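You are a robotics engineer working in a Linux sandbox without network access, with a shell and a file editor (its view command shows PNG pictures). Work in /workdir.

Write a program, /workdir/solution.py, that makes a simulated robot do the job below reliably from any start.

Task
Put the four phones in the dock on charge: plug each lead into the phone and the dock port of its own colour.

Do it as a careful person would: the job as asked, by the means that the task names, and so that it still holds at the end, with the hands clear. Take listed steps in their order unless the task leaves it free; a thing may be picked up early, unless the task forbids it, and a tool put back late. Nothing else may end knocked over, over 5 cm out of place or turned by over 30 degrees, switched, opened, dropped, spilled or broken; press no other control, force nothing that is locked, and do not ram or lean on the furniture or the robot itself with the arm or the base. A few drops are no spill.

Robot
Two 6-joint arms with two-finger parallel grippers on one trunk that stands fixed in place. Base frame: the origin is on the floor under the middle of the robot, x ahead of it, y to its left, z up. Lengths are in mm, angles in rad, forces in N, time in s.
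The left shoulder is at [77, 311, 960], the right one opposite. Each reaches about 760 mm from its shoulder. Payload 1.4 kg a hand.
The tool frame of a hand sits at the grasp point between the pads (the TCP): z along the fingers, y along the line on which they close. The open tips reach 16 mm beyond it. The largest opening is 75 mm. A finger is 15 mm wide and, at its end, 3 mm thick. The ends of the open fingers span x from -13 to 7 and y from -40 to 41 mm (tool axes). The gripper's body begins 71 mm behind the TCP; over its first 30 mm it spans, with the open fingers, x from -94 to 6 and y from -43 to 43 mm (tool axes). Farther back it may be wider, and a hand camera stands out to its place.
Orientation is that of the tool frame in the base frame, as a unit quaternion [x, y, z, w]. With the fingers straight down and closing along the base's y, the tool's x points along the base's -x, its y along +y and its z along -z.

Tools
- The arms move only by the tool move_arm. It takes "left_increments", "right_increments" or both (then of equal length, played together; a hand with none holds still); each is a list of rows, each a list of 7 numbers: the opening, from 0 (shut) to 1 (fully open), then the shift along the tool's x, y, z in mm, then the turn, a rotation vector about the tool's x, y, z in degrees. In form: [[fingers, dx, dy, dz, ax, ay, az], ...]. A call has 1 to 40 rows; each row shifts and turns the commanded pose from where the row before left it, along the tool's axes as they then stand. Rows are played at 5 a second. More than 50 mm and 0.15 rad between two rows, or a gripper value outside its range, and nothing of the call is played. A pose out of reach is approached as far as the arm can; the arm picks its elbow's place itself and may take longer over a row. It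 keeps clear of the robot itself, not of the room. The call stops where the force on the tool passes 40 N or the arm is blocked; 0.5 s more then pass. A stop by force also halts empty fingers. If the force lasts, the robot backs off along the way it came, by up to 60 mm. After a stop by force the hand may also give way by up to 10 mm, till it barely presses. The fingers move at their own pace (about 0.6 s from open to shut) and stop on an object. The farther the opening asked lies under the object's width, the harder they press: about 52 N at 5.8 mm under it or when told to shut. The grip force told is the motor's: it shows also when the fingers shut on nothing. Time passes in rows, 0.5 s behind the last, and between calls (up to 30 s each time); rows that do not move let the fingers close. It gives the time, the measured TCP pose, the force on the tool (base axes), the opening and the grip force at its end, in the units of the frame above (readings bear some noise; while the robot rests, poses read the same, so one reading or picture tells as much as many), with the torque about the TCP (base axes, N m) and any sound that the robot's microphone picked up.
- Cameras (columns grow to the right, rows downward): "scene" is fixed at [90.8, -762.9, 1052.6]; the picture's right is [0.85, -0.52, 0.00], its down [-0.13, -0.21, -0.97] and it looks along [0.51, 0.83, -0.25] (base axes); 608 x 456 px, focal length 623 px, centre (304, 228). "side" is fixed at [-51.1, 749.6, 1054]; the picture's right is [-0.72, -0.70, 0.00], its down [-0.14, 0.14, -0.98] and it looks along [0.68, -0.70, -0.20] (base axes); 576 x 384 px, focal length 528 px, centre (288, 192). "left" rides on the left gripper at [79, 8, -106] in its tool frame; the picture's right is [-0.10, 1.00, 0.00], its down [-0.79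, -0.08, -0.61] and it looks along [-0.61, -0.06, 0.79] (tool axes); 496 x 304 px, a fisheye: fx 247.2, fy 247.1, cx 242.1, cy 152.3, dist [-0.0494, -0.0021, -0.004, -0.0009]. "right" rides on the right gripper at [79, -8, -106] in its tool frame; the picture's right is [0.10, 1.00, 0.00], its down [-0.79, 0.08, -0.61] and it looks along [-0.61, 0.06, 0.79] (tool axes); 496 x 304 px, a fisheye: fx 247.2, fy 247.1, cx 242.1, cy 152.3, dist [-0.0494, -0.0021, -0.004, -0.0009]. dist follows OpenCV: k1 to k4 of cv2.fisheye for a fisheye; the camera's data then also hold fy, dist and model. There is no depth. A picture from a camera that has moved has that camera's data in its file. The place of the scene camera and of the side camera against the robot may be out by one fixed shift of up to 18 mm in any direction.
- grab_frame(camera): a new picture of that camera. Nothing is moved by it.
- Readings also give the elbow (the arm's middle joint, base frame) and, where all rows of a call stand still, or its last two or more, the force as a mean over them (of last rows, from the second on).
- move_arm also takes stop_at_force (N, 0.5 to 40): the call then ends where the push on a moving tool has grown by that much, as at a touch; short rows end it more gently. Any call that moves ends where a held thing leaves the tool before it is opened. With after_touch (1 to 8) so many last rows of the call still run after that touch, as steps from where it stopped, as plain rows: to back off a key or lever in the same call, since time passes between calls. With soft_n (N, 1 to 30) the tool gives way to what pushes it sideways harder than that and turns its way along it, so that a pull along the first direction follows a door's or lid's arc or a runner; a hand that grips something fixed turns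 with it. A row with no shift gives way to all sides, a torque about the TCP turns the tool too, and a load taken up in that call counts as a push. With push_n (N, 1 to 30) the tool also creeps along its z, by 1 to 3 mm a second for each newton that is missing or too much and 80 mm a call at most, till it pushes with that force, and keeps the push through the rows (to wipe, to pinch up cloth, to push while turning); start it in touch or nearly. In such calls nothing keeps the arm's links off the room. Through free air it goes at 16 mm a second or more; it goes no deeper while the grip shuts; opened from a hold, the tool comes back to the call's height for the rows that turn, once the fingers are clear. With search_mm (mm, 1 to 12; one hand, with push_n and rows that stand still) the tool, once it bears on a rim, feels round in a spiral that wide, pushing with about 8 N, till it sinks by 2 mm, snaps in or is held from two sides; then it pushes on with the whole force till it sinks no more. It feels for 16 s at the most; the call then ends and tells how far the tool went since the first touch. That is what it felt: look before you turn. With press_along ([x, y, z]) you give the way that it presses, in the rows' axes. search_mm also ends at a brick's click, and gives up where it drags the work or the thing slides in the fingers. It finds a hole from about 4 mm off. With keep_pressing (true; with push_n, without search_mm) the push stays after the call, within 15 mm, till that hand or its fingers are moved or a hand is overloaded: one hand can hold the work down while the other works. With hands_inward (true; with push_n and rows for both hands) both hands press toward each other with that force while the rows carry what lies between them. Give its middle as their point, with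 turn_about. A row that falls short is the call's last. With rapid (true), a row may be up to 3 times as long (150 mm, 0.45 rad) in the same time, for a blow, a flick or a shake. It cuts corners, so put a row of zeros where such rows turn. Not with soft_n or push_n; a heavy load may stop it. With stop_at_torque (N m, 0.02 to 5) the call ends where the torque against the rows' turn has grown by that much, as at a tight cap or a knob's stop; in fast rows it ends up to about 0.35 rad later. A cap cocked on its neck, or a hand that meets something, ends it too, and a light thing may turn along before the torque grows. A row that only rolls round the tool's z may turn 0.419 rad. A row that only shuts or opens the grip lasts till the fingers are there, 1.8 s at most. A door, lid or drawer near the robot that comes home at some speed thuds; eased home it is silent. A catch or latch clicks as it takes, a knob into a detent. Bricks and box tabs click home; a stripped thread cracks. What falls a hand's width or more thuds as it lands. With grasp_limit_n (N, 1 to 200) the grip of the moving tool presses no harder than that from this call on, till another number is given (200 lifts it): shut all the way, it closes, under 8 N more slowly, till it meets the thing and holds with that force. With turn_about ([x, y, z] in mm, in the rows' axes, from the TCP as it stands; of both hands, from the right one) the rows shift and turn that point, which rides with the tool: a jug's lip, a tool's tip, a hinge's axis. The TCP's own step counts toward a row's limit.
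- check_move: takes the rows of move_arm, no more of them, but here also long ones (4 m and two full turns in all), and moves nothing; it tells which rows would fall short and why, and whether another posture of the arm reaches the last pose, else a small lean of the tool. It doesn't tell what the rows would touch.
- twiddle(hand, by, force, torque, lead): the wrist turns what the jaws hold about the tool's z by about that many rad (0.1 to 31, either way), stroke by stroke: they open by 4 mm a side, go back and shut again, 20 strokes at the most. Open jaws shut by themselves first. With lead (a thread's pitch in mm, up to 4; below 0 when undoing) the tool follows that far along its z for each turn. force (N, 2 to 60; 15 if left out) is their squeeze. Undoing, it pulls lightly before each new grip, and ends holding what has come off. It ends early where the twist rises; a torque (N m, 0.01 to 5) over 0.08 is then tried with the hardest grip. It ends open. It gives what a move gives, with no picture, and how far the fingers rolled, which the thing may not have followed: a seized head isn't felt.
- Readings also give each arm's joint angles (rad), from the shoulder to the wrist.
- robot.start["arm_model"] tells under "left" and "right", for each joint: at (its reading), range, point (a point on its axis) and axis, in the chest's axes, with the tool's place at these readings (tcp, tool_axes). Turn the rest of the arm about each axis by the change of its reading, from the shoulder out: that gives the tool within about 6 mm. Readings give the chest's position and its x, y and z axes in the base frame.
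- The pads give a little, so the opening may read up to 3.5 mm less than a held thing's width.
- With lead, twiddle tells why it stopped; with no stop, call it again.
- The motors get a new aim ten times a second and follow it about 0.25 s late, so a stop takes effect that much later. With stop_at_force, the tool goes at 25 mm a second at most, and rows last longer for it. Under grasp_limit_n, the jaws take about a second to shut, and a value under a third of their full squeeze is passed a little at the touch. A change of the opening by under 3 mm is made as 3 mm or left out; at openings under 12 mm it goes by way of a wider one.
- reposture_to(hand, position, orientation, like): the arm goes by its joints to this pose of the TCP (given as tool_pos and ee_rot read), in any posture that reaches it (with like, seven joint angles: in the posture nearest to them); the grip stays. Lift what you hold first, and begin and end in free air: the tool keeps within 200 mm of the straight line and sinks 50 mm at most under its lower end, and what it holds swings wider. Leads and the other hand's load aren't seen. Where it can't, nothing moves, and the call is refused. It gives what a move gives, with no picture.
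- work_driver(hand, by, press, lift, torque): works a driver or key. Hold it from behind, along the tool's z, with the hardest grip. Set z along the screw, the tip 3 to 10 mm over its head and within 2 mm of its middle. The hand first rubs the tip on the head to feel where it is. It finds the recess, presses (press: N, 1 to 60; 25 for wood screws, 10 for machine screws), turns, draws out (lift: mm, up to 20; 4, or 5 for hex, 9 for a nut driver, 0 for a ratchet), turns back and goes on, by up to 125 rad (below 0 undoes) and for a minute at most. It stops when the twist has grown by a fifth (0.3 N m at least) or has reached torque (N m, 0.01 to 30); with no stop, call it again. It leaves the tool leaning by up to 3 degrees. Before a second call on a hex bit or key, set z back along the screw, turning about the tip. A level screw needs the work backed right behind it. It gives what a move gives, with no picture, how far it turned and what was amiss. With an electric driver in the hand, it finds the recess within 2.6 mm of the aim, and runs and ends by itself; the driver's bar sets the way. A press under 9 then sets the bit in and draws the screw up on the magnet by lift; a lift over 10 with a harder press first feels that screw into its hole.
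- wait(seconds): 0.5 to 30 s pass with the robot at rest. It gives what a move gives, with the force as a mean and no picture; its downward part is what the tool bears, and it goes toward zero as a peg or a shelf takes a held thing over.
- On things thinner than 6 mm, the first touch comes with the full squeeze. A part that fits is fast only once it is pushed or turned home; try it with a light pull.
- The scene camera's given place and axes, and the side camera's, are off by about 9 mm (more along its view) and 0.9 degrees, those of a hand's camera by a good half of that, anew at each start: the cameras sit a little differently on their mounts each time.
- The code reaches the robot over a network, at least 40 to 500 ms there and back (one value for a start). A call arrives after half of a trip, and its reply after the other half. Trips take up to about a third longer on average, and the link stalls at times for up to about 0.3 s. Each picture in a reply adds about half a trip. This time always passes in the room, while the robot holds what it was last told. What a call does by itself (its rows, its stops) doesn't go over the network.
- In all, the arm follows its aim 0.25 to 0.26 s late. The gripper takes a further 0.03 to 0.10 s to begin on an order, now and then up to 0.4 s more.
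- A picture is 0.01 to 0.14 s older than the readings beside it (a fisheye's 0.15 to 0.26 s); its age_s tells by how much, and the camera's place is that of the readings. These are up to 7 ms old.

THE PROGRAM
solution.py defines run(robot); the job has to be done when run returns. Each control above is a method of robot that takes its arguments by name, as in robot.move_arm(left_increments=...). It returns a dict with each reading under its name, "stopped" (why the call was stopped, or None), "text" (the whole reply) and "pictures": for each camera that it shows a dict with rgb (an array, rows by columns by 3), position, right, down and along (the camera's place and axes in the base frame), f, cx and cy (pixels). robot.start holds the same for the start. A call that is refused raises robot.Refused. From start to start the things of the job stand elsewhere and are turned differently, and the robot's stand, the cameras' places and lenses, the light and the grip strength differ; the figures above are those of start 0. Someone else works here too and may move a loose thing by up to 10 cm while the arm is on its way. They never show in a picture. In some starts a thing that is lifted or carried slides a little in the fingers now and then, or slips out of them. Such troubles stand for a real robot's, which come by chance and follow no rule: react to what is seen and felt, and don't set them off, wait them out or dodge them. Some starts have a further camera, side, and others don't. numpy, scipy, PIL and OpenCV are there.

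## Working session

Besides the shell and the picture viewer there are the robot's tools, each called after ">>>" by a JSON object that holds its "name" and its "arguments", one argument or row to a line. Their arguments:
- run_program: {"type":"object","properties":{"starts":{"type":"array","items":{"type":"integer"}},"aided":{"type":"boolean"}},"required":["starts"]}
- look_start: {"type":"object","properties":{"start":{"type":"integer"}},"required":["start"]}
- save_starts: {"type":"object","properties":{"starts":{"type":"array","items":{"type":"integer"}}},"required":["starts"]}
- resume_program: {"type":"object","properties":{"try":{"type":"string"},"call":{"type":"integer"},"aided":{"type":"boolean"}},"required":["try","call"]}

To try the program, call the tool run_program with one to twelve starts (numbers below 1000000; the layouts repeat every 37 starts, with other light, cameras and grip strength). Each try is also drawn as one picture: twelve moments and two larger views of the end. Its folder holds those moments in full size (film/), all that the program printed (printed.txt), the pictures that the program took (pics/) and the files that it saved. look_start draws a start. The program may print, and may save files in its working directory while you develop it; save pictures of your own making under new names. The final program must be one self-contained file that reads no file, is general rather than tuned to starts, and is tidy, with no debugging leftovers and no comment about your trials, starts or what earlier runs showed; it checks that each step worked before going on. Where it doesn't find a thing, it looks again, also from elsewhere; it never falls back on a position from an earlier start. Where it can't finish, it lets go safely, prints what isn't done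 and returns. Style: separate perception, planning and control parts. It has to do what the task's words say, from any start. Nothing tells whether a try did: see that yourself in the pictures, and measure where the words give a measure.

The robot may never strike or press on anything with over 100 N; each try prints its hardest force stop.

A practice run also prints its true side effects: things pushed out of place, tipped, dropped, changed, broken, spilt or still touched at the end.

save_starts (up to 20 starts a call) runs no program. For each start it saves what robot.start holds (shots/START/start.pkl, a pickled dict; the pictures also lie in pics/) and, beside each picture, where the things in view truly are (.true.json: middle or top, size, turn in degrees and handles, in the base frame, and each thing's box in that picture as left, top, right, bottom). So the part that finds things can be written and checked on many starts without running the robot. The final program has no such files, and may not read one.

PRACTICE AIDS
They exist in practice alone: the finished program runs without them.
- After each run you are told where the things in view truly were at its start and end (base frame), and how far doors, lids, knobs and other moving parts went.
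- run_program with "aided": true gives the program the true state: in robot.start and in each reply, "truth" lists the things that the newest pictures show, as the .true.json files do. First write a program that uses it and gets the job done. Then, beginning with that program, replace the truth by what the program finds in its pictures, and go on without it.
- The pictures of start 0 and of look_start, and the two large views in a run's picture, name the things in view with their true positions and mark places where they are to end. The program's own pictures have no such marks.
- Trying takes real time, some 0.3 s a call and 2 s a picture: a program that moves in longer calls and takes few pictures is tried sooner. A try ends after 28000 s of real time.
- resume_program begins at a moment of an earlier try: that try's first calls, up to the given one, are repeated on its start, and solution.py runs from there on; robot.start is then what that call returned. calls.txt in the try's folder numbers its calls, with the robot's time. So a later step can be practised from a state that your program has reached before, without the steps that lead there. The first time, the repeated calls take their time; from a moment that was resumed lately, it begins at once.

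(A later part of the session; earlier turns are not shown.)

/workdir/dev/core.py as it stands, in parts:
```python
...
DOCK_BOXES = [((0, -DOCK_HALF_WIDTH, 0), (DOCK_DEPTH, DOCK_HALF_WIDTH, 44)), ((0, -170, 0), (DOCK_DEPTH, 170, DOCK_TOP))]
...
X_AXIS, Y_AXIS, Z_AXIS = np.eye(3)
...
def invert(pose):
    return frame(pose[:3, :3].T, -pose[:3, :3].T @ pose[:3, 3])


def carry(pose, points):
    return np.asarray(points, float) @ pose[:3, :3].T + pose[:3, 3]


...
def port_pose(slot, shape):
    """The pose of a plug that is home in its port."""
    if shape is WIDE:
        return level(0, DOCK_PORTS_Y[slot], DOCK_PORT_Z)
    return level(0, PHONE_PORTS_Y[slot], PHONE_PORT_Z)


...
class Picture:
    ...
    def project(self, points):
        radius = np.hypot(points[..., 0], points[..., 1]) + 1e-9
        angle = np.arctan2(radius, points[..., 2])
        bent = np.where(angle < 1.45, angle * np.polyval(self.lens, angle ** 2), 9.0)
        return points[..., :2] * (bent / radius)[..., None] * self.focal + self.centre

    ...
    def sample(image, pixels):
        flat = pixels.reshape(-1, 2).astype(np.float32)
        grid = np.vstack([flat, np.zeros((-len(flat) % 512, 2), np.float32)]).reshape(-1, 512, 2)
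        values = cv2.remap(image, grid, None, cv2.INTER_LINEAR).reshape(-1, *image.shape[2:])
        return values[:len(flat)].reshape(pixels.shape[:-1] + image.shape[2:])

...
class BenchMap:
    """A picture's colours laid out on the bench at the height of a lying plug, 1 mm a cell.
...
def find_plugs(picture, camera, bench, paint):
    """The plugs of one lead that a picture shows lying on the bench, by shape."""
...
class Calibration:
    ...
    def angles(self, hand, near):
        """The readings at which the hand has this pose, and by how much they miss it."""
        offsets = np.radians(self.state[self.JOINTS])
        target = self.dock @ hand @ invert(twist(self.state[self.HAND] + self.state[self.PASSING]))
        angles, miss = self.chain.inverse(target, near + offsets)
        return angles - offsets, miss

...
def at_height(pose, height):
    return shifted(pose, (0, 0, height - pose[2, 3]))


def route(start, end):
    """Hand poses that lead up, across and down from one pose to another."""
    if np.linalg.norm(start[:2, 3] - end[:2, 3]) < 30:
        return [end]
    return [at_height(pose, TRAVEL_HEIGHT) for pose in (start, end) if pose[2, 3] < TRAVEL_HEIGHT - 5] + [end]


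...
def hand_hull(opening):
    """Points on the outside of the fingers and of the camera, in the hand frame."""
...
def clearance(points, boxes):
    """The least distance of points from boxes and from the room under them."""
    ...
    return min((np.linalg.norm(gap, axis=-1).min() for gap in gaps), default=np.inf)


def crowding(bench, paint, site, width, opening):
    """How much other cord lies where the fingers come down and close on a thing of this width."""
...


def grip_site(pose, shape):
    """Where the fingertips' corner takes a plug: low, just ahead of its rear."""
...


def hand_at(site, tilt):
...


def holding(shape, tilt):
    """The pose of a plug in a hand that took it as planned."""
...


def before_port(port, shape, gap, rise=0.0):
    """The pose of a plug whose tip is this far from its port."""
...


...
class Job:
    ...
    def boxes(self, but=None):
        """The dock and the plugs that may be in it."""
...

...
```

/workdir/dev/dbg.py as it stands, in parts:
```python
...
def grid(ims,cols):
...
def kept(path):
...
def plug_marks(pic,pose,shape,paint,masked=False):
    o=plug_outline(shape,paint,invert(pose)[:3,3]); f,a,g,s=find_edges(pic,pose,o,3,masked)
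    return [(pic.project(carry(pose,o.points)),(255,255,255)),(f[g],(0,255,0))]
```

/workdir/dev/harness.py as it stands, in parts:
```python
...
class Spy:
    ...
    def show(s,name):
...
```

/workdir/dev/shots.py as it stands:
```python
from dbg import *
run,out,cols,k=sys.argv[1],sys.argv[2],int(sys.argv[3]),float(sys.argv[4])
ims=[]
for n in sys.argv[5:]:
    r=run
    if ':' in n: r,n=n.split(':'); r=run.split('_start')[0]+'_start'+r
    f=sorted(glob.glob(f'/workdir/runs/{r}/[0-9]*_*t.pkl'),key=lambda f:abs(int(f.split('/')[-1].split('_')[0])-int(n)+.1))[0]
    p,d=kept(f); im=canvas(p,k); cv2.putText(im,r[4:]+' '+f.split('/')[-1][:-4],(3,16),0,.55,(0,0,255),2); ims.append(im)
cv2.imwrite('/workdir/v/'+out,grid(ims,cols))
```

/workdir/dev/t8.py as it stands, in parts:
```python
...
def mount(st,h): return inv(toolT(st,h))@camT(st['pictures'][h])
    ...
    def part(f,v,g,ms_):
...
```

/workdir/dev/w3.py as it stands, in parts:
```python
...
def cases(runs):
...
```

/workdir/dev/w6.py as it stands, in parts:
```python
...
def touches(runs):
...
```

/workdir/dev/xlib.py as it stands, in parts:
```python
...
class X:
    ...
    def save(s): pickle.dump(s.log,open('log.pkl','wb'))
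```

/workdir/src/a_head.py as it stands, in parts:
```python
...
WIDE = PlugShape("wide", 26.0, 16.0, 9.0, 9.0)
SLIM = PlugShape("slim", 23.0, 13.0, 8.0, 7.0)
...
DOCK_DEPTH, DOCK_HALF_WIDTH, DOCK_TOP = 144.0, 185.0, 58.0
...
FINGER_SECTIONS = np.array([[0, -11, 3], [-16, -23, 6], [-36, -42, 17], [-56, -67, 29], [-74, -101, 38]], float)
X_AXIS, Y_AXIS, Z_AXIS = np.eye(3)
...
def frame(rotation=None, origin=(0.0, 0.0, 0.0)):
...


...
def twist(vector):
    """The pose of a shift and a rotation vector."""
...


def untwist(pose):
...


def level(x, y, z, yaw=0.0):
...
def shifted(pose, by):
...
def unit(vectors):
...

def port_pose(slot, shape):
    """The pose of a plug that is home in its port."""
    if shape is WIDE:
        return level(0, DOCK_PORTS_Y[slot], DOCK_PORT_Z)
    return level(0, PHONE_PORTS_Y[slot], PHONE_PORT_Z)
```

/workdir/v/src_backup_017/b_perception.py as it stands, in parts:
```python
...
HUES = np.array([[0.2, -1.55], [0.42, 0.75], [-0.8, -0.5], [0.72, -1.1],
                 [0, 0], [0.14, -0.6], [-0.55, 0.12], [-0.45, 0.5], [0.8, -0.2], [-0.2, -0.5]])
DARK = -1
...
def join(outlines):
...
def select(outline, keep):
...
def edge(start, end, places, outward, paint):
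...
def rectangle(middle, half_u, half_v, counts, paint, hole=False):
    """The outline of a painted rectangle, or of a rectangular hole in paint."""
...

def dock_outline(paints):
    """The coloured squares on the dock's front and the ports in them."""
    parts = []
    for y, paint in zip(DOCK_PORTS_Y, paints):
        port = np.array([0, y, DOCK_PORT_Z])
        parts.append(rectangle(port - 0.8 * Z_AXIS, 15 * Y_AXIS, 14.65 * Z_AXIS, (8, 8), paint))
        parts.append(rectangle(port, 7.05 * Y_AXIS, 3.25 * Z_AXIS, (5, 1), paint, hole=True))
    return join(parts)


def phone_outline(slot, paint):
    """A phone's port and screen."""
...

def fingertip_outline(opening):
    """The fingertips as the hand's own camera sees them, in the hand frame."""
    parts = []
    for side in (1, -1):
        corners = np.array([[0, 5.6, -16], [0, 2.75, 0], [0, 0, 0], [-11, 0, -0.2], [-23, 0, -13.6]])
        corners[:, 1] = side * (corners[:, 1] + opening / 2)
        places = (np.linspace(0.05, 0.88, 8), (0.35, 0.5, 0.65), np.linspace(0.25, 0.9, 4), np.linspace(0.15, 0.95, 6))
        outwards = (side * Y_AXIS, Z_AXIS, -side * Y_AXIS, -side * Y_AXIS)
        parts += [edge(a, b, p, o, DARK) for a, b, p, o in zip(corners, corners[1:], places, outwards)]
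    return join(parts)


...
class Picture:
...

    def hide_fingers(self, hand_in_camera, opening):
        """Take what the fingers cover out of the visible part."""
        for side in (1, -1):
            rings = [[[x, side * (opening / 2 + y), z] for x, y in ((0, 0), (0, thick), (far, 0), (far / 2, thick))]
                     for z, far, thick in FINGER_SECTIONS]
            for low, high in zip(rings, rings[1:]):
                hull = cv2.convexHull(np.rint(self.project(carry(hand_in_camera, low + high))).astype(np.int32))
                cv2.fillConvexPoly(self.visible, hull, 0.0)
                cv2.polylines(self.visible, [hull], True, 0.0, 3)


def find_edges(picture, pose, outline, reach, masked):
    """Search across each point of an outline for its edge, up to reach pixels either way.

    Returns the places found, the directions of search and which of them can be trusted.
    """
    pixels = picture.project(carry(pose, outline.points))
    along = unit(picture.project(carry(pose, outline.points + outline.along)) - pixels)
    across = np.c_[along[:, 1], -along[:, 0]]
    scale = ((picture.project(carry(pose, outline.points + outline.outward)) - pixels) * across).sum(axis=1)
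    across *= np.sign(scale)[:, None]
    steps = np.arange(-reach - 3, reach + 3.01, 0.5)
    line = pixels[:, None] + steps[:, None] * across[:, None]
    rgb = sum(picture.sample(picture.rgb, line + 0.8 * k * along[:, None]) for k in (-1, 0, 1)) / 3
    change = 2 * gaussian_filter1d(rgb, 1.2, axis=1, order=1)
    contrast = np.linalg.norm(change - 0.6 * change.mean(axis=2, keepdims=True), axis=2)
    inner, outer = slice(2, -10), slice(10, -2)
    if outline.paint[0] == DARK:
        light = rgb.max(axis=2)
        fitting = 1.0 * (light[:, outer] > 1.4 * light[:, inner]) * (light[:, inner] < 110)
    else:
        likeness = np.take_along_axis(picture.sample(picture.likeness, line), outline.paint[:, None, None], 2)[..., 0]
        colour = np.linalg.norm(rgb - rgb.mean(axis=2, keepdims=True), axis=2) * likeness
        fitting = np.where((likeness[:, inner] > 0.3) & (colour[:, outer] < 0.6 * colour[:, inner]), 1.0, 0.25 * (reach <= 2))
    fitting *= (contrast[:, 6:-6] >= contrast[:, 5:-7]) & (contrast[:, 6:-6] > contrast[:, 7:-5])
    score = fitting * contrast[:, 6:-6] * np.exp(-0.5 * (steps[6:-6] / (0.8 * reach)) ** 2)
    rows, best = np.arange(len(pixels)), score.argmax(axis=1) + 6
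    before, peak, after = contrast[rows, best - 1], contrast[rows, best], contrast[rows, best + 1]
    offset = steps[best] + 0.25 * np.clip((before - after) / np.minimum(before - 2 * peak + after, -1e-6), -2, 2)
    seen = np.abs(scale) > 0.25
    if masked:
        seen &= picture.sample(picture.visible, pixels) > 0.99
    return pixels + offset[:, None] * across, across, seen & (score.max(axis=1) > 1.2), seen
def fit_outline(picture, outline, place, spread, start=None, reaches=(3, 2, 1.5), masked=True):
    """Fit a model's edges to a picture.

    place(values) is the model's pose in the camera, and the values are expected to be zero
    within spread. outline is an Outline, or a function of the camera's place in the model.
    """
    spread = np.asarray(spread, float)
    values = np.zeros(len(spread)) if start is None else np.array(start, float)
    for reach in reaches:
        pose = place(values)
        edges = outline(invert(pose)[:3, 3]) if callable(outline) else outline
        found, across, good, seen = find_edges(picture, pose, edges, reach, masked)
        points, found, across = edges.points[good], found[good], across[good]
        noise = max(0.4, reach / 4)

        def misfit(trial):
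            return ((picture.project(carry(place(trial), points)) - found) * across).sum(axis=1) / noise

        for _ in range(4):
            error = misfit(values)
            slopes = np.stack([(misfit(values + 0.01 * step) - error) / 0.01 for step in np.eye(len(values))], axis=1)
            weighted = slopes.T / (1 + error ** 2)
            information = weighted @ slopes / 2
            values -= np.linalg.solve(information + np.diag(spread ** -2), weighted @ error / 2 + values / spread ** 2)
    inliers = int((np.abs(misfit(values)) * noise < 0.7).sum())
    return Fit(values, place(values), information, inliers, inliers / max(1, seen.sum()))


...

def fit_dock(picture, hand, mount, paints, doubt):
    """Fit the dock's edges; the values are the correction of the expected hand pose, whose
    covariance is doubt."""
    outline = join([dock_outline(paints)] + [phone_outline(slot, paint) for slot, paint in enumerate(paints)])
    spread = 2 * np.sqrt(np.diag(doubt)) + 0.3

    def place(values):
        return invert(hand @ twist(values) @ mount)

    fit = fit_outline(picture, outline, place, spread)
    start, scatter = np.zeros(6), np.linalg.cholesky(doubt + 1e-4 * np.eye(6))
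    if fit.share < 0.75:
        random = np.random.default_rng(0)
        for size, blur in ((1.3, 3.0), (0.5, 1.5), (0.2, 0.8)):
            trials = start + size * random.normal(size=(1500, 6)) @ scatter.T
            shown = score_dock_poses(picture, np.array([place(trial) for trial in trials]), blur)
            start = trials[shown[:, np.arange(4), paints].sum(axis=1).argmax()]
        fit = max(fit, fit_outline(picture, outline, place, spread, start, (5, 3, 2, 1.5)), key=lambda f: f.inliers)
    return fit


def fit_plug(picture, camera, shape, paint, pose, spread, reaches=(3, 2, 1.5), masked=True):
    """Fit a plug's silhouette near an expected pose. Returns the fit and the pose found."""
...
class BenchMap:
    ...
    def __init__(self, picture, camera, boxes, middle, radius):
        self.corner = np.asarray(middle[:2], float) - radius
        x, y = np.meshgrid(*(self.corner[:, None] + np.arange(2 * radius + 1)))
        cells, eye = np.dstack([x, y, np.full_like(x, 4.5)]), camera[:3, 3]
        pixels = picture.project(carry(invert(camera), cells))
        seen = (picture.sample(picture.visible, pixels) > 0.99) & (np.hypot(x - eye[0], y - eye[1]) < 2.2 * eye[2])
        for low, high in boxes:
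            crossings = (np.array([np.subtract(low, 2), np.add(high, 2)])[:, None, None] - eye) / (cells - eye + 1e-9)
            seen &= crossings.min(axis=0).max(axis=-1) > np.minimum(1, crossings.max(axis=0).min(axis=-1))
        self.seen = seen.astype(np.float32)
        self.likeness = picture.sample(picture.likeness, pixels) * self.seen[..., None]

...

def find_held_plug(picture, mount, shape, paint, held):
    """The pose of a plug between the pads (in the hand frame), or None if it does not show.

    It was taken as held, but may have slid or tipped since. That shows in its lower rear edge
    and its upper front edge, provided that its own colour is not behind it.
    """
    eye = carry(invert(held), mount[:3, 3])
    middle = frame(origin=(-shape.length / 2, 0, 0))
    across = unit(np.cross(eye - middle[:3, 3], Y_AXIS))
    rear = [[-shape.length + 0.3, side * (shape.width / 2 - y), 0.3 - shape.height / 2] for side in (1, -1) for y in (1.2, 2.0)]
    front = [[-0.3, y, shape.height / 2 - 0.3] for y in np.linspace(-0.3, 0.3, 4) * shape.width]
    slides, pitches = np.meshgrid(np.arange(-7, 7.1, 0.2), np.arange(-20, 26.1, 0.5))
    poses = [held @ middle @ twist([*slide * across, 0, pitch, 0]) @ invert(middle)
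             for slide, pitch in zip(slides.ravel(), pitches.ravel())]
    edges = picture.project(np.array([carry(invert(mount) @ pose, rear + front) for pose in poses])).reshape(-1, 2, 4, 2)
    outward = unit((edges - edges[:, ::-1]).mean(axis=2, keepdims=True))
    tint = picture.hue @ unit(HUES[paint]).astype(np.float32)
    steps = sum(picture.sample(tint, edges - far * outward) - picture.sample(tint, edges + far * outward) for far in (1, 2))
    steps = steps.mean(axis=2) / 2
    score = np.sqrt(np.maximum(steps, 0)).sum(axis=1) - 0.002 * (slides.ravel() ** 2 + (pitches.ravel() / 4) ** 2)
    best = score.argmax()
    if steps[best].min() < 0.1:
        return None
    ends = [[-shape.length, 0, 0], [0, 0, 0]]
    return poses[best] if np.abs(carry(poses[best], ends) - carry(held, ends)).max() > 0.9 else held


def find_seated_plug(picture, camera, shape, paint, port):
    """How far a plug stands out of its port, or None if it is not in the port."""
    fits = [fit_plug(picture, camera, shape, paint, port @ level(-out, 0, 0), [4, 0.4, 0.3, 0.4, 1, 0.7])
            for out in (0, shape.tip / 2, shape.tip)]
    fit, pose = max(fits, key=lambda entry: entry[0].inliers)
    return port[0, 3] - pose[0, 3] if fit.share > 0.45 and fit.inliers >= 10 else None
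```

View /workdir/v/w6.png

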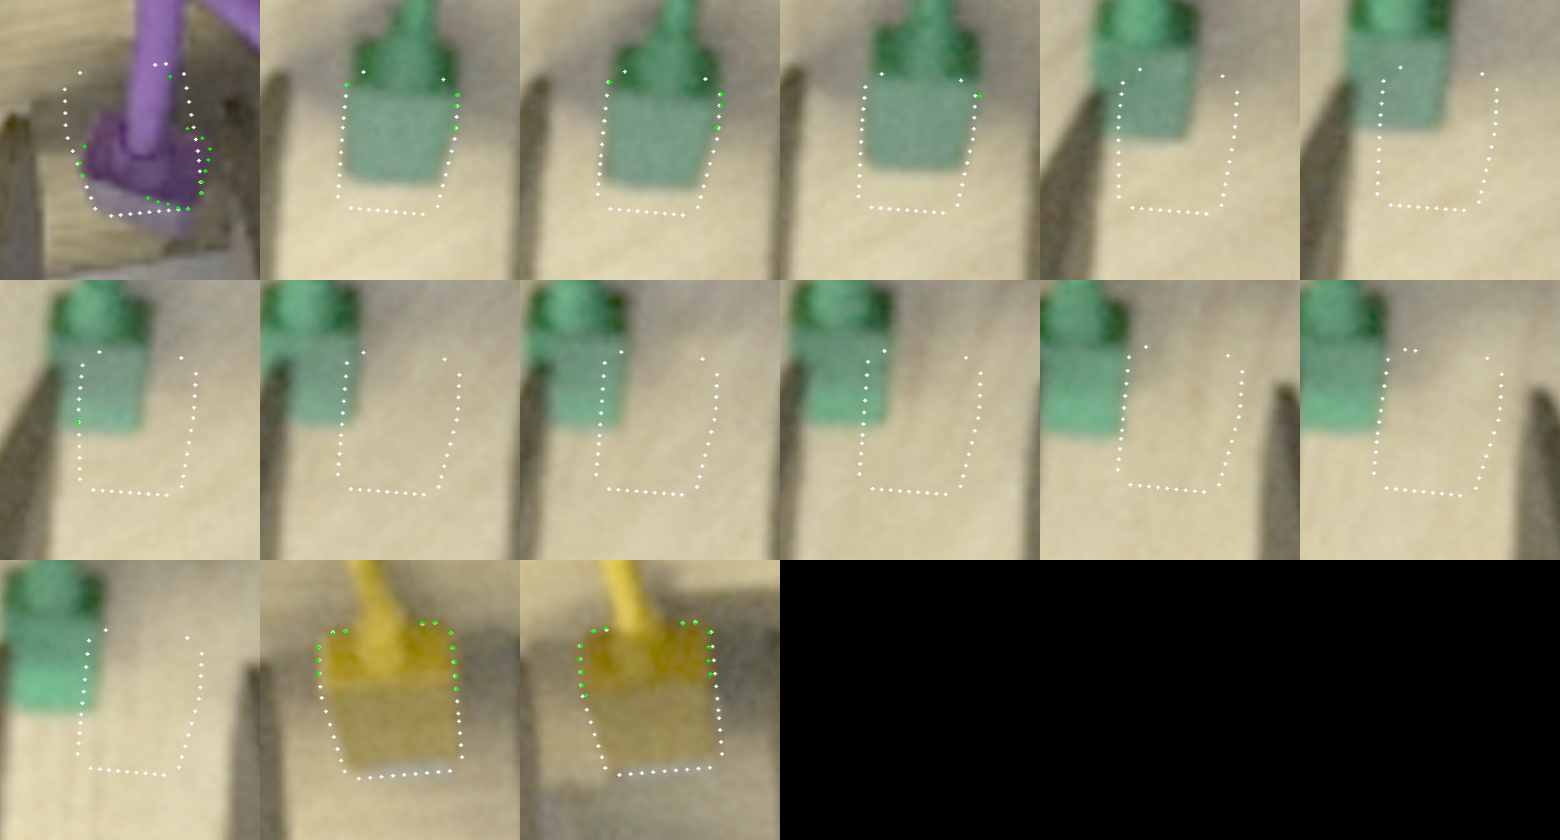

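```bash
cd /workdir; cat > dev/w7.py <<'EOF'
from dbg import *
ims=[]
for s,n in ((3,205),(3,281),(1,417),(1,420),(1,500),(10,150)):
    f=sorted(glob.glob(f'/workdir/runs/018_start{s}/[0-9]*_*t.pkl'),key=lambda f:abs(int(f.split('/')[-1].split('_')[0])-n))[0]
    p,d=kept(f); cam=d['hand']@d['mount']
    b=BenchMap(p,cam,DOCK_BOXES,cam[:3,3]+100*X_AXIS,160)
    x,y=np.meshgrid(*(b.corner[:,None]+np.arange(321))); px=p.project(carry(invert(cam),np.dstack([x,y,x*0+4.5])))
    h=p.sample(p.hue,px)[b.seen>0]; print(s,n,'wood',np.median(h,0),np.percentile(h[:,1],[5,95]))
    ims.append((p.sample(p.rgb,px)*b.seen[...,None]).astype(np.uint8)[...,::-1])
    ims.append(np.clip(np.sqrt(b.likeness)@np.array([[0,255,255],[255,0,200],[0,255,0],[0,100,255]]),0,255).astype(np.uint8))
cv2.imwrite('/workdir/v/w7.png',grid(ims,4))
EOF
cd dev; python w7.py
```

```text
3 205 wood [ 0.15 -0.51] [-0.6  -0.42]
3 281 wood [ 0.15 -0.52] [-0.6  -0.42]
1 417 wood [ 0.11 -0.43] [-0.5  -0.26]
1 420 wood [ 0.1  -0.37] [-0.47 -0.28]
1 500 wood [ 0.11 -0.43] [-0.51 -0.01]
10 150 wood [ 0.09 -0.46] [-0.61 -0.36]
```

View /workdir/v/w7.png

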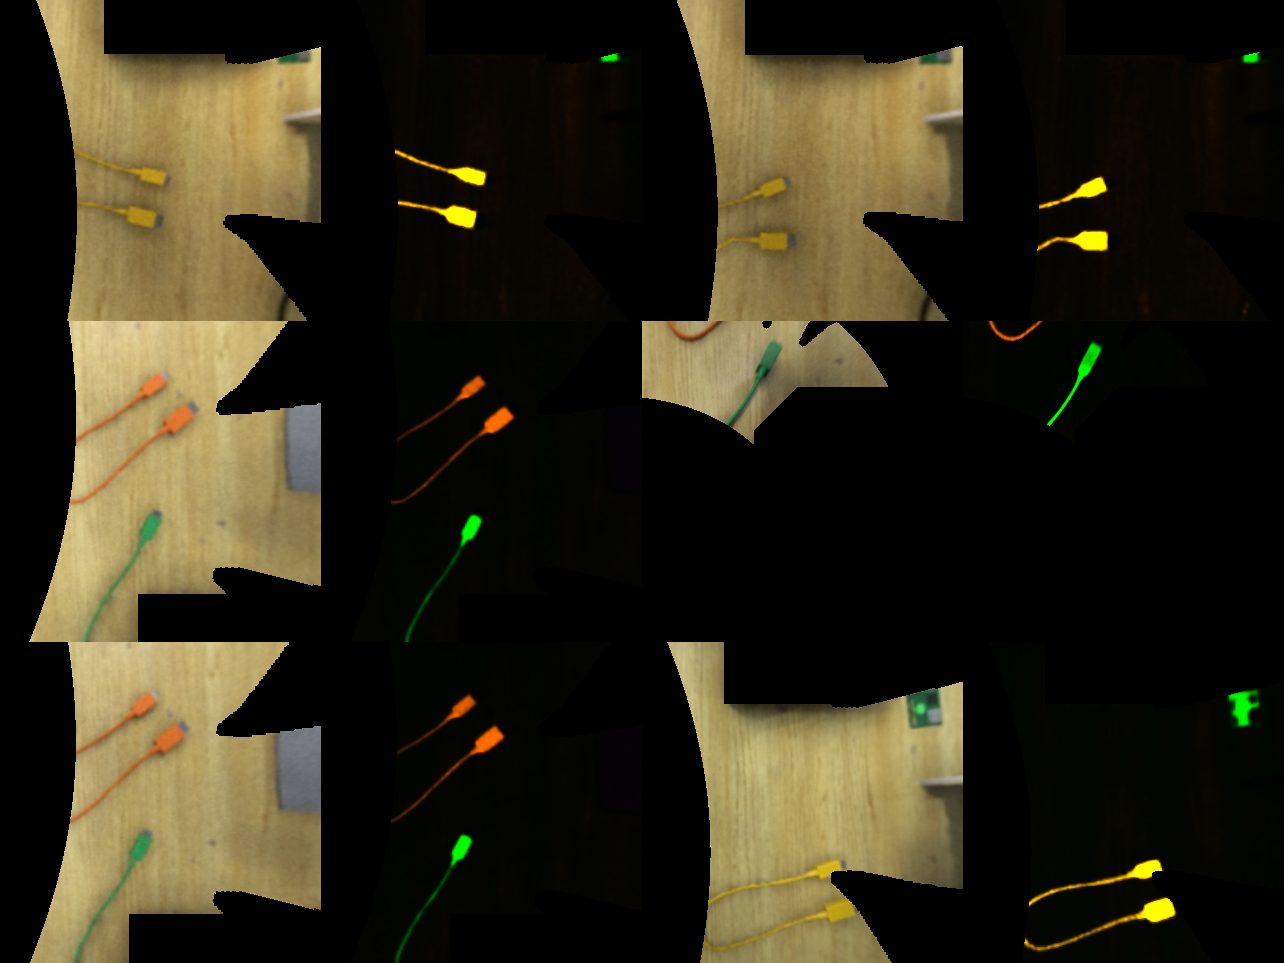

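```bash
cd /workdir/dev; cat > w8.py <<'EOF'
from dbg import *
import core
j=pickle.load(open('/workdir/runs/018_start3/job202.pkl','rb'))['job']; a=j.left
p,d=kept('/workdir/runs/018_start3/205_left.pkl'); a.angles=d['angles']; a.read=d['read']
print(a.chain.limits.T, a.angles)
cam=d['hand']@d['mount']; b=BenchMap(p,cam,DOCK_BOXES,cam[:3,3]+100*X_AXIS,220)
for sh,pl in find_plugs(p,cam,b,0).items():
    site=at_height(grip_site(pl.pose,sh),0); hand=hand_at(site,30)
    print(sh.name,crowding(b,0,site,sh.width,30),clearance(carry(hand,hand_hull(30)),DOCK_BOXES))
    at_port=before_port(port_pose(0,sh),sh,5)@invert(holding(sh,30))
    for h in route(a.hand,hand)+route(hand,at_port): print('  ',h[:3,3],*a.calibration.angles(h,a.angles))
EOF
python w8.py
```

```text
[[-2.58 -1.54  0.03 -1.54  0.03 -2.06]
 [ 3.02  2.06  3.05  1.54  3.11  2.06]] [-0.24  0.63  1.38  1.15  1.59 -0.33]
wide 0.034236930310726166 103.88566576186822
   [ 27.1  347.43 105.  ] [-0.47  0.32  2.08  0.24  1.47 -0.24] 0.0011090216709909312
   [ 27.1  347.43   0.  ] [-0.47  0.63  2.17 -0.15  1.47 -0.24] 0.0008459505076977752
   [ 27.1  347.43 105.  ] [-0.47  0.32  2.08  0.24  1.47 -0.24] 0.0011090216709909312
   [-36. 164. 105.] [ 0.03 -0.07  2.54  0.17  1.58 -0.06] 0.00018137322914133432
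   [-36.  164.   17.5] [ 0.03  0.31  2.66 -0.33  1.58 -0.06] 0.00021854845121272828
slim 0.026846906170248985 66.1932159212883
   [ 39.98 307.6    0.  ] [-0.36  0.61  2.2  -0.17  1.5  -0.19] 0.0014849508723714109
   [ 39.98 307.6  105.  ] [-0.36  0.3   2.11  0.23  1.5  -0.19] 0.0014441892092188296
   [-31. 123. 105.] [ 0.2  -0.04  2.51  0.17  1.66  0.09] 0.0010379444134383318
   [-31. 123.  47.] [ 0.2   0.19  2.6  -0.15  1.66  0.09] 1.2201620408782015e-05
```

```bash
cd /workdir; python - <<'EOF'
def sub(s,a,b):
    assert a in s,a
    return s.replace(a,b)
p='src/a_head.py'; s=open(p).read()
s=sub(s,'''def port_pose(slot, shape):''','''def in_sight(points, eye, boxes):
    """Which points can be seen from eye past the boxes."""
    seen = np.ones(points.shape[:-1], bool)
    for low, high in boxes:
        near, far = ((np.asarray(corner) + margin - eye) / (points - eye + 1e-9) for corner, margin in ((low, -2), (high, 2)))
        seen &= np.minimum(near, far).max(axis=-1) > np.minimum(1, np.maximum(near, far).min(axis=-1))
    return seen


def port_pose(slot, shape):''')
open(p,'w').write(s)

p='src/b_perception.py'; s=open(p).read()
a=s.index("def dock_outline"); b=s.index("def fingertip_outline")
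s=s[:a]+'''def dock_outline(paints, eye, plug_boxes):
    """The coloured squares on the dock's front, the ports and the screens, as far as seen from eye."""
    front, top = [], []
    for slot, paint in enumerate(paints):
        port, phone_port = port_pose(slot, WIDE)[:3, 3], port_pose(slot, SLIM)[:3, 3]
        front += [rectangle(port - 0.8 * Z_AXIS, 15 * Y_AXIS, 14.65 * Z_AXIS, (8, 8), paint),
                  rectangle(port, 7.05 * Y_AXIS, 3.25 * Z_AXIS, (5, 1), paint, hole=True),
                  rectangle(phone_port, 5.5 * Y_AXIS, 2.2 * Z_AXIS, (4, 2), paint, hole=True)]
        screen = np.array([69.8, phone_port[1], DOCK_TOP])
        top.append(rectangle(screen, 63.7 * X_AXIS, 30.5 * Y_AXIS, (14, 6), paint, hole=True))
    outline = join([select(face, unit(eye - face.points) @ normal > 0.14)
                    for face, normal in ((join(front), -X_AXIS), (join(top), Z_AXIS))])
    return select(outline, in_sight(outline.points, eye, plug_boxes))


'''+s[b:]
a=s.index("    def hide_fingers"); b=s.index("def find_edges")
s=s[:a]+'''    def hide(self, points):
        """Take what a body with these corners covers out of the visible part."""
        hull = cv2.convexHull(np.rint(self.project(points)).astype(np.int32))
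        cv2.fillConvexPoly(self.visible, hull, 0.0)
        cv2.polylines(self.visible, [hull], True, 0.0, 3)

    def hide_fingers(self, hand_in_camera, opening):
        for side in (1, -1):
            rings = [[[x, side * (opening / 2 + y), z] for x, y in ((0, 0), (0, thick), (far, 0), (far / 2, thick))]
                     for z, far, thick in FINGER_SECTIONS]
            for low, high in zip(rings, rings[1:]):
                self.hide(carry(hand_in_camera, low + high))


'''+s[b:]
s=sub(s,'''def find_edges(picture, pose, outline, reach, masked):''','''def find_edges(picture, pose, outline, reach, masked, on_bench):''')
s=sub(s,'''    if outline.paint[0] == DARK:''','''    if DARK in outline.paint:''')
s=sub(s,'''    fitting *= (contrast[:, 6:-6] >=''','''        if on_bench:
            hue = picture.sample(picture.hue, line)
            gain = ((hue[:, inner] - hue[:, outer]) * unit(HUES[outline.paint, None] - hue[:, outer])).sum(axis=2)
            plain = picture.sample(picture.likeness, line)[:, outer].sum(axis=2) < 0.3
            fitting = np.maximum(fitting, plain * np.clip((gain - 0.06) / 0.25, 0, 1))
    fitting *= (contrast[:, 6:-6] >=''')
s=sub(s,"find_edges(picture, pose, edges, reach, masked)","find_edges(picture, pose, edges, reach, masked, callable(outline))")
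s=sub(s,'''def fit_dock(picture, hand, mount, paints, doubt):''','''def fit_dock(picture, hand, mount, doubt, paints, plug_boxes):''')
s=sub(s,'''    outline = join([dock_outline(paints)] + [phone_outline(slot, paint) for slot, paint in enumerate(paints)])
''','''    outline = dock_outline(paints, (hand @ mount)[:3, 3], plug_boxes)
    if len(outline.points) < 30:
        return None
''')
s=sub(s,'''(5, 3, 2, 1.5)), key=lambda f: f.inliers)
    return fit
''','''(5, 3, 2, 1.5)), key=lambda f: f.inliers)
    return fit if fit.share > 0.58 and fit.inliers > 35 else None
''')
s=sub(s,'''        for low, high in boxes:
            crossings = (np.array([np.subtract(low, 2), np.add(high, 2)])[:, None, None] - eye) / (cells - eye + 1e-9)
            seen &= crossings.min(axis=0).max(axis=-1) > np.minimum(1, crossings.max(axis=0).min(axis=-1))
        self.seen = seen.astype(np.float32)''','''        self.seen = (seen & in_sight(cells, eye, boxes)).astype(np.float32)''')
a=s.index("def find_held_plug"); b=s.index("def find_seated_plug")
s=s[:a]+'''def refine_plug(picture, camera, shape, paint, pose):
    """The pose of a plug that lies at a known height near an expected one, or None."""
    fits = [fit_plug(picture, camera, shape, paint, pose @ level(x, y, 0), [4, 4, 0.3, 1, 1, 4], (5, 3, 2, 1.5))
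            for x, y in ((0, 0), (-7, 0), (7, 0), (0, 5), (0, -5), (-7, 5), (-7, -5))]
    fit, pose = max(fits, key=lambda entry: entry[0].inliers)
    return pose if fit.share > 0.45 and fit.inliers >= 10 else None


def paint_shown(picture, camera, shape, paint, pose):
    """How much of its colour shows at the rear of a plug that is expected to have this pose."""
    rear = [[-shape.length, y, z] for y in (-4, 0, 4) for z in (-2, 0, 2)]
    return picture.sample(picture.likeness, picture.project(carry(invert(camera) @ pose, rear)))[:, paint].mean()


def find_held_plug(picture, mount, shape, paint, held):
    """The pose of a plug between the pads (in the hand frame), or None if it does not show.

    It was taken as held, but may have slid or tipped since. That shows in its shaded top face:
    the picture darkens at the rear edge and loses the plug's tint at the front edge.
    """
    eye = carry(invert(held), mount[:3, 3])
    pivot = frame(origin=(13 - shape.length, 0, 0))
    across = unit(np.cross(Y_AXIS, eye - pivot[:3, 3]))
    offsets = np.arange(-9, 9.01, 0.1)

    def step_in(image, x):
        line = np.array([[x, y, shape.height / 2 - 0.3] for y in np.linspace(-0.33, 0.33, 9) * shape.width])
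        pixels = picture.project(carry(invert(mount) @ held, line + offsets[:, None, None] * across))
        return -10 * gaussian_filter1d(picture.sample(image, pixels).mean(axis=1), 4, order=1)

    rear = step_in(np.log(picture.brightness + 5), 0.3 - shape.length)
    front = step_in(picture.hue @ unit(HUES[paint]).astype(np.float32), -1.4)
    pitches = np.degrees(np.subtract.outer(offsets, offsets) / (shape.length * across[2]))
    score = np.add.outer(np.minimum(rear, 0.3) + 0.1 * rear, 2 * front) - (pitches / 50) ** 2
    at_rear, at_front = np.unravel_index(score.argmax(), score.shape)
    if front[at_front] < 0.1:
        return None
    pitch = pitches[at_rear, at_front]
    tipped = pivot @ twist([0, 0, 0, 0, pitch * np.clip(abs(pitch) / 3 - 1, 0, 1), 0]) @ invert(pivot)
    nose = shape.height / 2 * Z_AXIS
    return held @ shifted(tipped, (offsets[at_front] - (carry(tipped, nose) - nose) @ across) * across)


'''+s[b:]
open(p,'w').write(s)
EOF
bash dev/build.sh; cd dev; sed -i 's/f,a,g,s=find_edges(pic,pose,o,3,masked)/f,a,g,s=find_edges(pic,pose,o,3,masked,True)/' dbg.py; cat > w9.py <<'EOF'
from dbg import *
from w3 import cases
from w6 import touches
runs=sorted(glob.glob('/workdir/runs/018_*'))
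E=[]
for run,n,p,d,shape,slot,held,dev,old in cases(runs):
    held=held@level(1.9,0,-1); dev=level(-1.9,0,1)@dev
    now=find_held_plug(p,d['mount'],shape,slot,held)
    e=untwist(invert(now@level(shape.tip,0,0))@held@dev@level(shape.tip,0,0)); e0=untwist(level(-shape.tip,0,0)@dev@level(shape.tip,0,0))
    E.append(np.r_[e[[0,2,4]],e0[[0,2,4]]])
E=np.array(E); print(E.round(1).T); print(E.mean(0),E.std(0))
R=[]
for run,n,p,d,shape,slot,pose in touches(runs):
    cam=d['hand']@d['mount']; pose=at_height(pose,d['hand'][2,3]+shape.height/2-1)
    q=refine_plug(p,cam,shape,slot,pose)
    if q is None: print(run[-7:],n,'none',paint_shown(p,cam,shape,slot,pose)); continue
    R.append(np.r_[fit_plug(p,cam,shape,slot,q,[1,1,.3,1,1,1])[0].share,untwist(invert(pose)@q)[[0,1,5]]])
print(len(R),np.percentile(R,[0,10,25,50,75,90,100],axis=0).T)
EOF
python w9.py
```

```text
[[ -1.4  -0.4   1.3   2.5   3.    0.2  -0.6   0.5  -0.2   0.5   0.3  -0.7  -0.2   1.1  -1.   -1.3  -1.3  -0.5   0.2  -1.   -0.3  -0.2  -0.1]
 [  0.8  -0.2  -1.1  -1.1  -1.    0.3   0.    1.3   0.8  -0.5  -0.2   0.9   0.7   1.2   0.2   0.1   1.3  -0.9   1.8   0.6   0.3  -2.4  -0. ]
 [ -0.6   0.1  -3.8  -1.4  -0.4   0.1  -2.   -1.   -0.3   2.7  -1.2  -0.6  -0.3  -3.    0.6   0.9  -0.8   2.9  -4.9  -1.7  -1.4   3.4  -1.1]
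 [ -1.7  -0.5   1.7   2.4   3.   -0.1  -0.6   0.5  -0.2   0.    0.7   0.    0.5   1.1  -0.5  -0.8  -1.6  -1.    0.1  -0.7   0.1  -0.5   0.1]
 [  0.3  -0.3   4.9  -1.3  -1.   -0.3   0.    1.3   0.8  -1.7   0.5   6.6   6.5   1.3   5.9   6.    0.8  -1.8   1.6   5.5   5.5  -2.8   0.5]
 [ -0.6   0.1 -15.4  -1.4  -0.4   0.1  -2.   -1.   -0.3   3.3  -1.2 -12.4 -12.4  -3.3 -13.  -13.2  -0.8   2.7  -4.9 -13.6 -13.    3.4  -1.1]]
[ 0.01  0.13 -0.6   0.09  1.68 -4.37] [1.09 0.95 1.92 1.1  2.95 6.18]
_start1 832 none 0.26429868
_start1 896 none 0.088407174
_start1 1142 none 0.00027745924
_start1 1183 none 0.0060087275
_start1 1339 none 0.01025694
_start1 1450 none 0.00019129821
_start1 1484 none 0.00019580875
_start1 1538 none 0.0003089737
37 [[  0.52   0.68   0.79   0.83   0.91   0.97   1.  ]
 [-11.83  -5.68  -4.39  -2.89  -1.9   -1.     0.53]
 [ -5.89  -0.92  -0.49  -0.08   0.46   0.94   1.87]
 [ -7.07  -1.06  -0.31   0.46   0.82   1.12   1.67]]
```

```bash
cd /workdir; sed 's/array//g' runs/018_start1/out.txt | awk '$1>=812 && $1<=833 || $2>=812&&$2<=833 || $1>=1125&&$1<=1143 || $2>=1125&&$2<=1143' | cut -c1-150; cd dev; python shots.py 018_start1 w5.png 3 1.0 821 824 832 1131 1134 1142
```

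```text
     look 812 right [  17. -244.   35.  -65.  -31.    4.] [0. 0. 0. 0. 0. 0.] None
   812 plugs green [('slim', ([  15., -265.,    4.,  -63.]), 0.94)]
   813 grip slim (30, np.float64(27.0))
     look 815 right [  18. -244.   35.  -66.  -31.    4.] [0. 0. 0. 0. 0. 0.] None
   815 plugs green [('slim', ([  15., -265.,    3.,  -63.]), 0.9)]
   819 plugs green [('slim', ([  15., -263.,    3.,  -57.]), 0.75)]
   820 grip slim (30, np.float64(27.0))
   822 plugs green [('slim', ([  16., -265.,    3.,  -62.]), 0.8)]
   823 grip slim (30, np.float64(27.0))
   831 touch [   6.1 -247.6    4.7  -61.2  -30.6   -1.1] aim [   6.2 -245.7] [ 0.7  0.6 23.4]
     look 832 right [  12. -247.    9.  -62.  -31.   -0.] [-4.2  5.9 -3.  -0.2 -0.6  1. ] (57, 0.89)
832 TROUBLE in pick_up the plug is not between the fingers
   1127 plugs green []
   1128 grip slim (30, np.float64(27.0))
     look 1130 right [   5. -255.   34.  -77.  -30.    3.] [0. 0. 0. 0. 0. 0.] None
   1130 plugs green [('slim', ([  -2., -276.,    4.,  -74.]), 0.92)]
   1131 grip slim (30, np.float64(27.0))
     look 1133 right [   3. -254.   33.  -77.  -30.    4.] [0. 0. 0. 0. 0. 0.] None
   1133 plugs green [('slim', ([  -1., -277.,    4.,  -74.]), 0.91)]
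   1134 grip slim (30, np.float64(27.0))
   1141 touch [  -5.6 -257.2    6.   -74.   -30.7    0.2] aim [  -7.2 -256.2] [ 4.4  4.9 22.7]
     look 1142 right [  -6. -257.    6.  -74.  -31.    0.] [0. 0. 0. 0. 0. 0.] None
1142 TROUBLE in pick_up the plug is not between the fingers
```

View /workdir/v/w5.png

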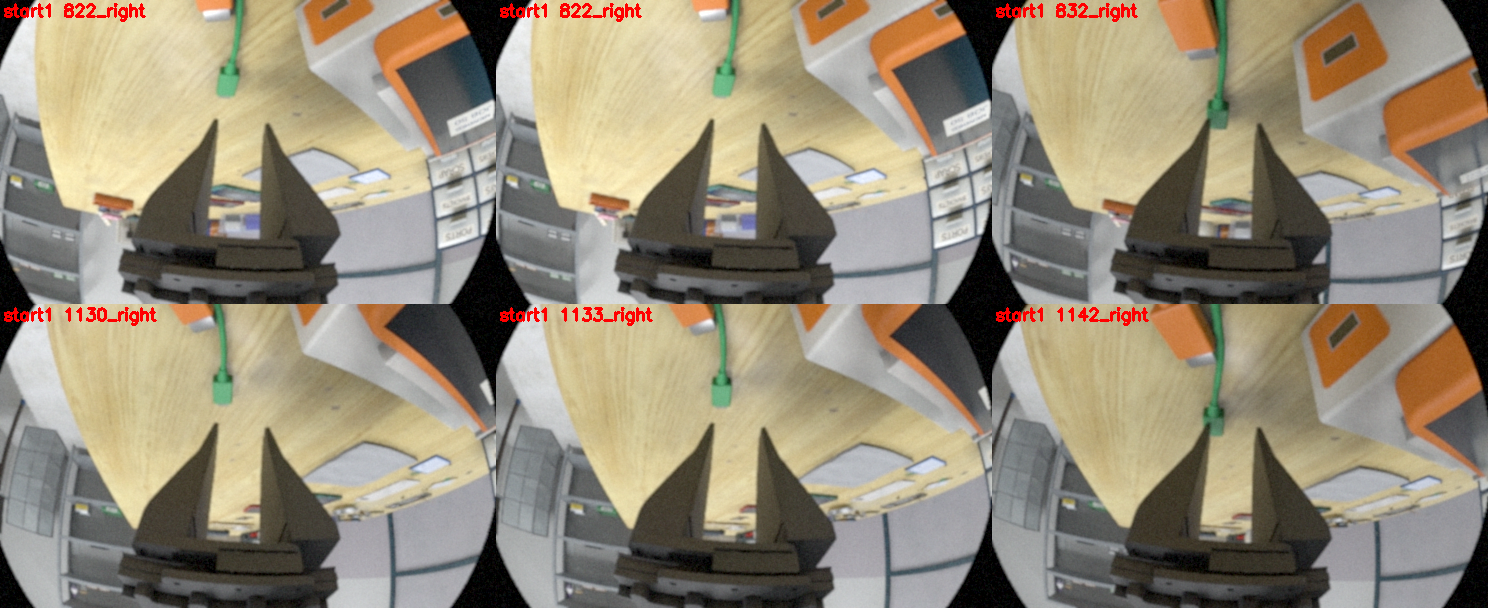

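```bash
cd /workdir; ls runs/018_start1/film; awk '$1==822||$1==831||$1==1133||$1==1141||$1==1338||$1==1449||$1==1483||$1==1537' runs/018_start1/calls.txt; cd dev; python - <<'EOF'
from dbg import *
j=pickle.load(open('/workdir/runs/018_start1/job765.pkl','rb'))['job']; a=j.right
for n in (822,832,1133,1142):
    p,d=kept(f'/workdir/runs/018_start1/{n}_right.pkl'); print(n,d['angles'],(d['hand']@d['mount'])[:3,3], carry(d['dock'],(d['hand']@d['mount'])[:3,3]))
print(a.chain.limits.T)
EOF
```

```text
00_0s.png
01_51s.png
02_132s.png
03_211s.png
04_331s.png
05_643s.png
06_790s.png
07_1090s.png
08_1346s.png
09_1660s.png
10_2269s.png
11_2417s.png
822 1220.2 s grab_frame
831 1234.8 s move_arm
1133 1630.5 s grab_frame
1141 1643.2 s move_arm
1338 1926.4 s move_arm
1449 2082.3 s move_arm
1483 2128.6 s move_arm
1537 2201.6 s move_arm
822 [0.38 0.82 1.55 0.62 2.06 1.24] [ -61.77 -145.29  105.02] [422.64 -72.32 818.85]
832 [0.39 0.93 1.47 0.71 2.09 1.34] [ -52.11 -137.17   77.72] [431.26 -63.94 793.88]
1133 [0.37 0.85 1.49 0.81 2.08 1.59] [ -40.1  -135.96  103.54] [442.69 -62.3  823.83]
1142 [0.38 0.92 1.49 0.79 2.09 1.57] [ -47.54 -137.98   75.57] [435.32 -64.56 795.86]
[[-2.58 -1.54  0.03 -1.54  0.03 -2.06]
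 [ 3.02  2.06  3.05  1.54  3.11  2.06]]
```

```bash
cd /workdir; cp solution.py dev/stub_main.py; cat > solution.py <<'EOF'
from PIL import Image
def run(robot):
    print(robot.start['text'][:900])
    for c in ('scene','side','left'):
        try: Image.fromarray(robot.grab_frame(camera=c)['pictures'][c]['rgb']).save(c+'_now.png')
        except Exception as e: print(c,e)
EOF
```

```text
(no output)
```

>>> {"name": "resume_program", "arguments": {
  "try": "018_start1",
  "call": 831
}}

```text
start 1: the program ran to its end; ended at 1236 s after 3 calls; force stops 2, the hardest at 40 N; side effects: ch green lead c is still touched; picture: runs/019_start1/film.png
truly, at the start (base frame, mm): yellow lead middle [418.0, 466.0, 722.0]; wide yellow plug middle [506.0, 459.0, 724.0], turned -109.0 degrees; slim yellow plug middle [493.0, 419.0, 724.0], turned -109.0 degrees; purple lead middle [523.0, 345.0, 722.0]; wide purple plug middle [611.0, 342.0, 724.0], turned -106.0 degrees; slim purple plug middle [600.0, 301.0, 724.0], turned -106.0 degrees; green lead middle [495.0, -143.0, 722.0]; wide green plug middle [581.0, -158.0, 724.0], turned -114.0 degrees; slim green plug middle [565.0, -197.0, 724.0], turned -114.0 degrees; orange lead middle [439.0, -253.0, 722.0]; wide orange plug middle [520.0, -287.0, 724.0], turned -127.0 degrees; slim orange plug middle [495.0, -321.0, 724.0], turned -127.0 degrees; yellow phone middle [536.0, 197.0, 771.0], turned -87.0 degrees; purple phone middle [540.0, 115.0, 771.0], turned -87.0 degrees; green phone middle [543.0, 33.0, 771.0], turned -87.0 degrees; charging dock middle [545.0, 74.0, 749.0], turned -87.0 degrees
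truly, at the end (base frame, mm): yellow lead middle [358.0, 218.0, 729.0]; wide yellow plug middle [453.0, 236.0, 741.0], turned -87.0 degrees; slim yellow plug middle [424.0, 205.0, 728.0], turned -114.0 degrees; purple lead middle [364.0, 133.0, 731.0]; wide purple plug middle [456.0, 154.0, 741.0], turned -88.0 degrees; slim purple plug middle [431.0, 125.0, 728.0], turned -111.0 degrees; green lead middle [446.0, -75.0, 724.0]; wide green plug middle [456.0, -30.0, 734.0], turned -98.0 degrees; slim green plug middle [485.0, -180.0, 724.0], turned -150.0 degrees; orange lead middle [376.0, -66.0, 723.0]; wide orange plug middle [439.0, -124.0, 724.0], turned -136.0 degrees; slim orange plug middle [456.0, -56.0, 729.0], turned -78.0 degrees; orange phone middle [545.0, -49.0, 771.0], turned -88.0 degrees; green phone middle [542.0, 33.0, 771.0], turned -88.0 degrees; microfibre cloth middle [696.0, -277.0, 723.0], its own corners [[765.0, -344.0, 723.0], [761.0, -214.0, 725.0], [631.0, -213.0, 723.0], [635.0, -342.0, 723.0]], 100% lying open; yellow phone middle [536.0, 197.0, 771.0], turned -88.0 degrees
clock: 1234.8
left_tool_pos: [484.9, 369.8, 916.2]
left_ee_rot: [-0.014, 0.998, -0.042, 0.049]
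left_force: [-0.2, 1.3, 0.1]
left_ft_torque: [-0.04, -0.03, 0.0]
left_gripper_width: 75.0
left_grasp_force: 0.0
left_joint angles: [-0.185, 0.759, 0.0, 1.021, 1.278, 1.471, -0.154]
left_elbow: [258.0, 337.2, 1152.1]
right_tool_pos: [483.7, -175.0, 737.2]
right_ee_rot: [0.447, 0.857, -0.153, 0.206]
right_force: [2.0, 0.6, 23.7]
right_ft_torque: [-0.07, 0.0, -0.07]
right_gripper_width: 27.0
right_grasp_force: 0.1
right_joint angles: [0.389, 0.93, 0.0, 1.473, 0.705, 2.087, 1.342]
right_elbow: [274.0, -212.0, 1118.1]
right joints allow a turn about the tool's z of: [0.698, -3.491]
chest position: [-0.6, 0.1, 960.0]
chest axes: [[1.0, 0.0, 0.0003], [0.0, 1.0, -0.0002], [-0.0003, 0.0002, 1.0]]
stops so far: 2, the hardest at 40 N
```

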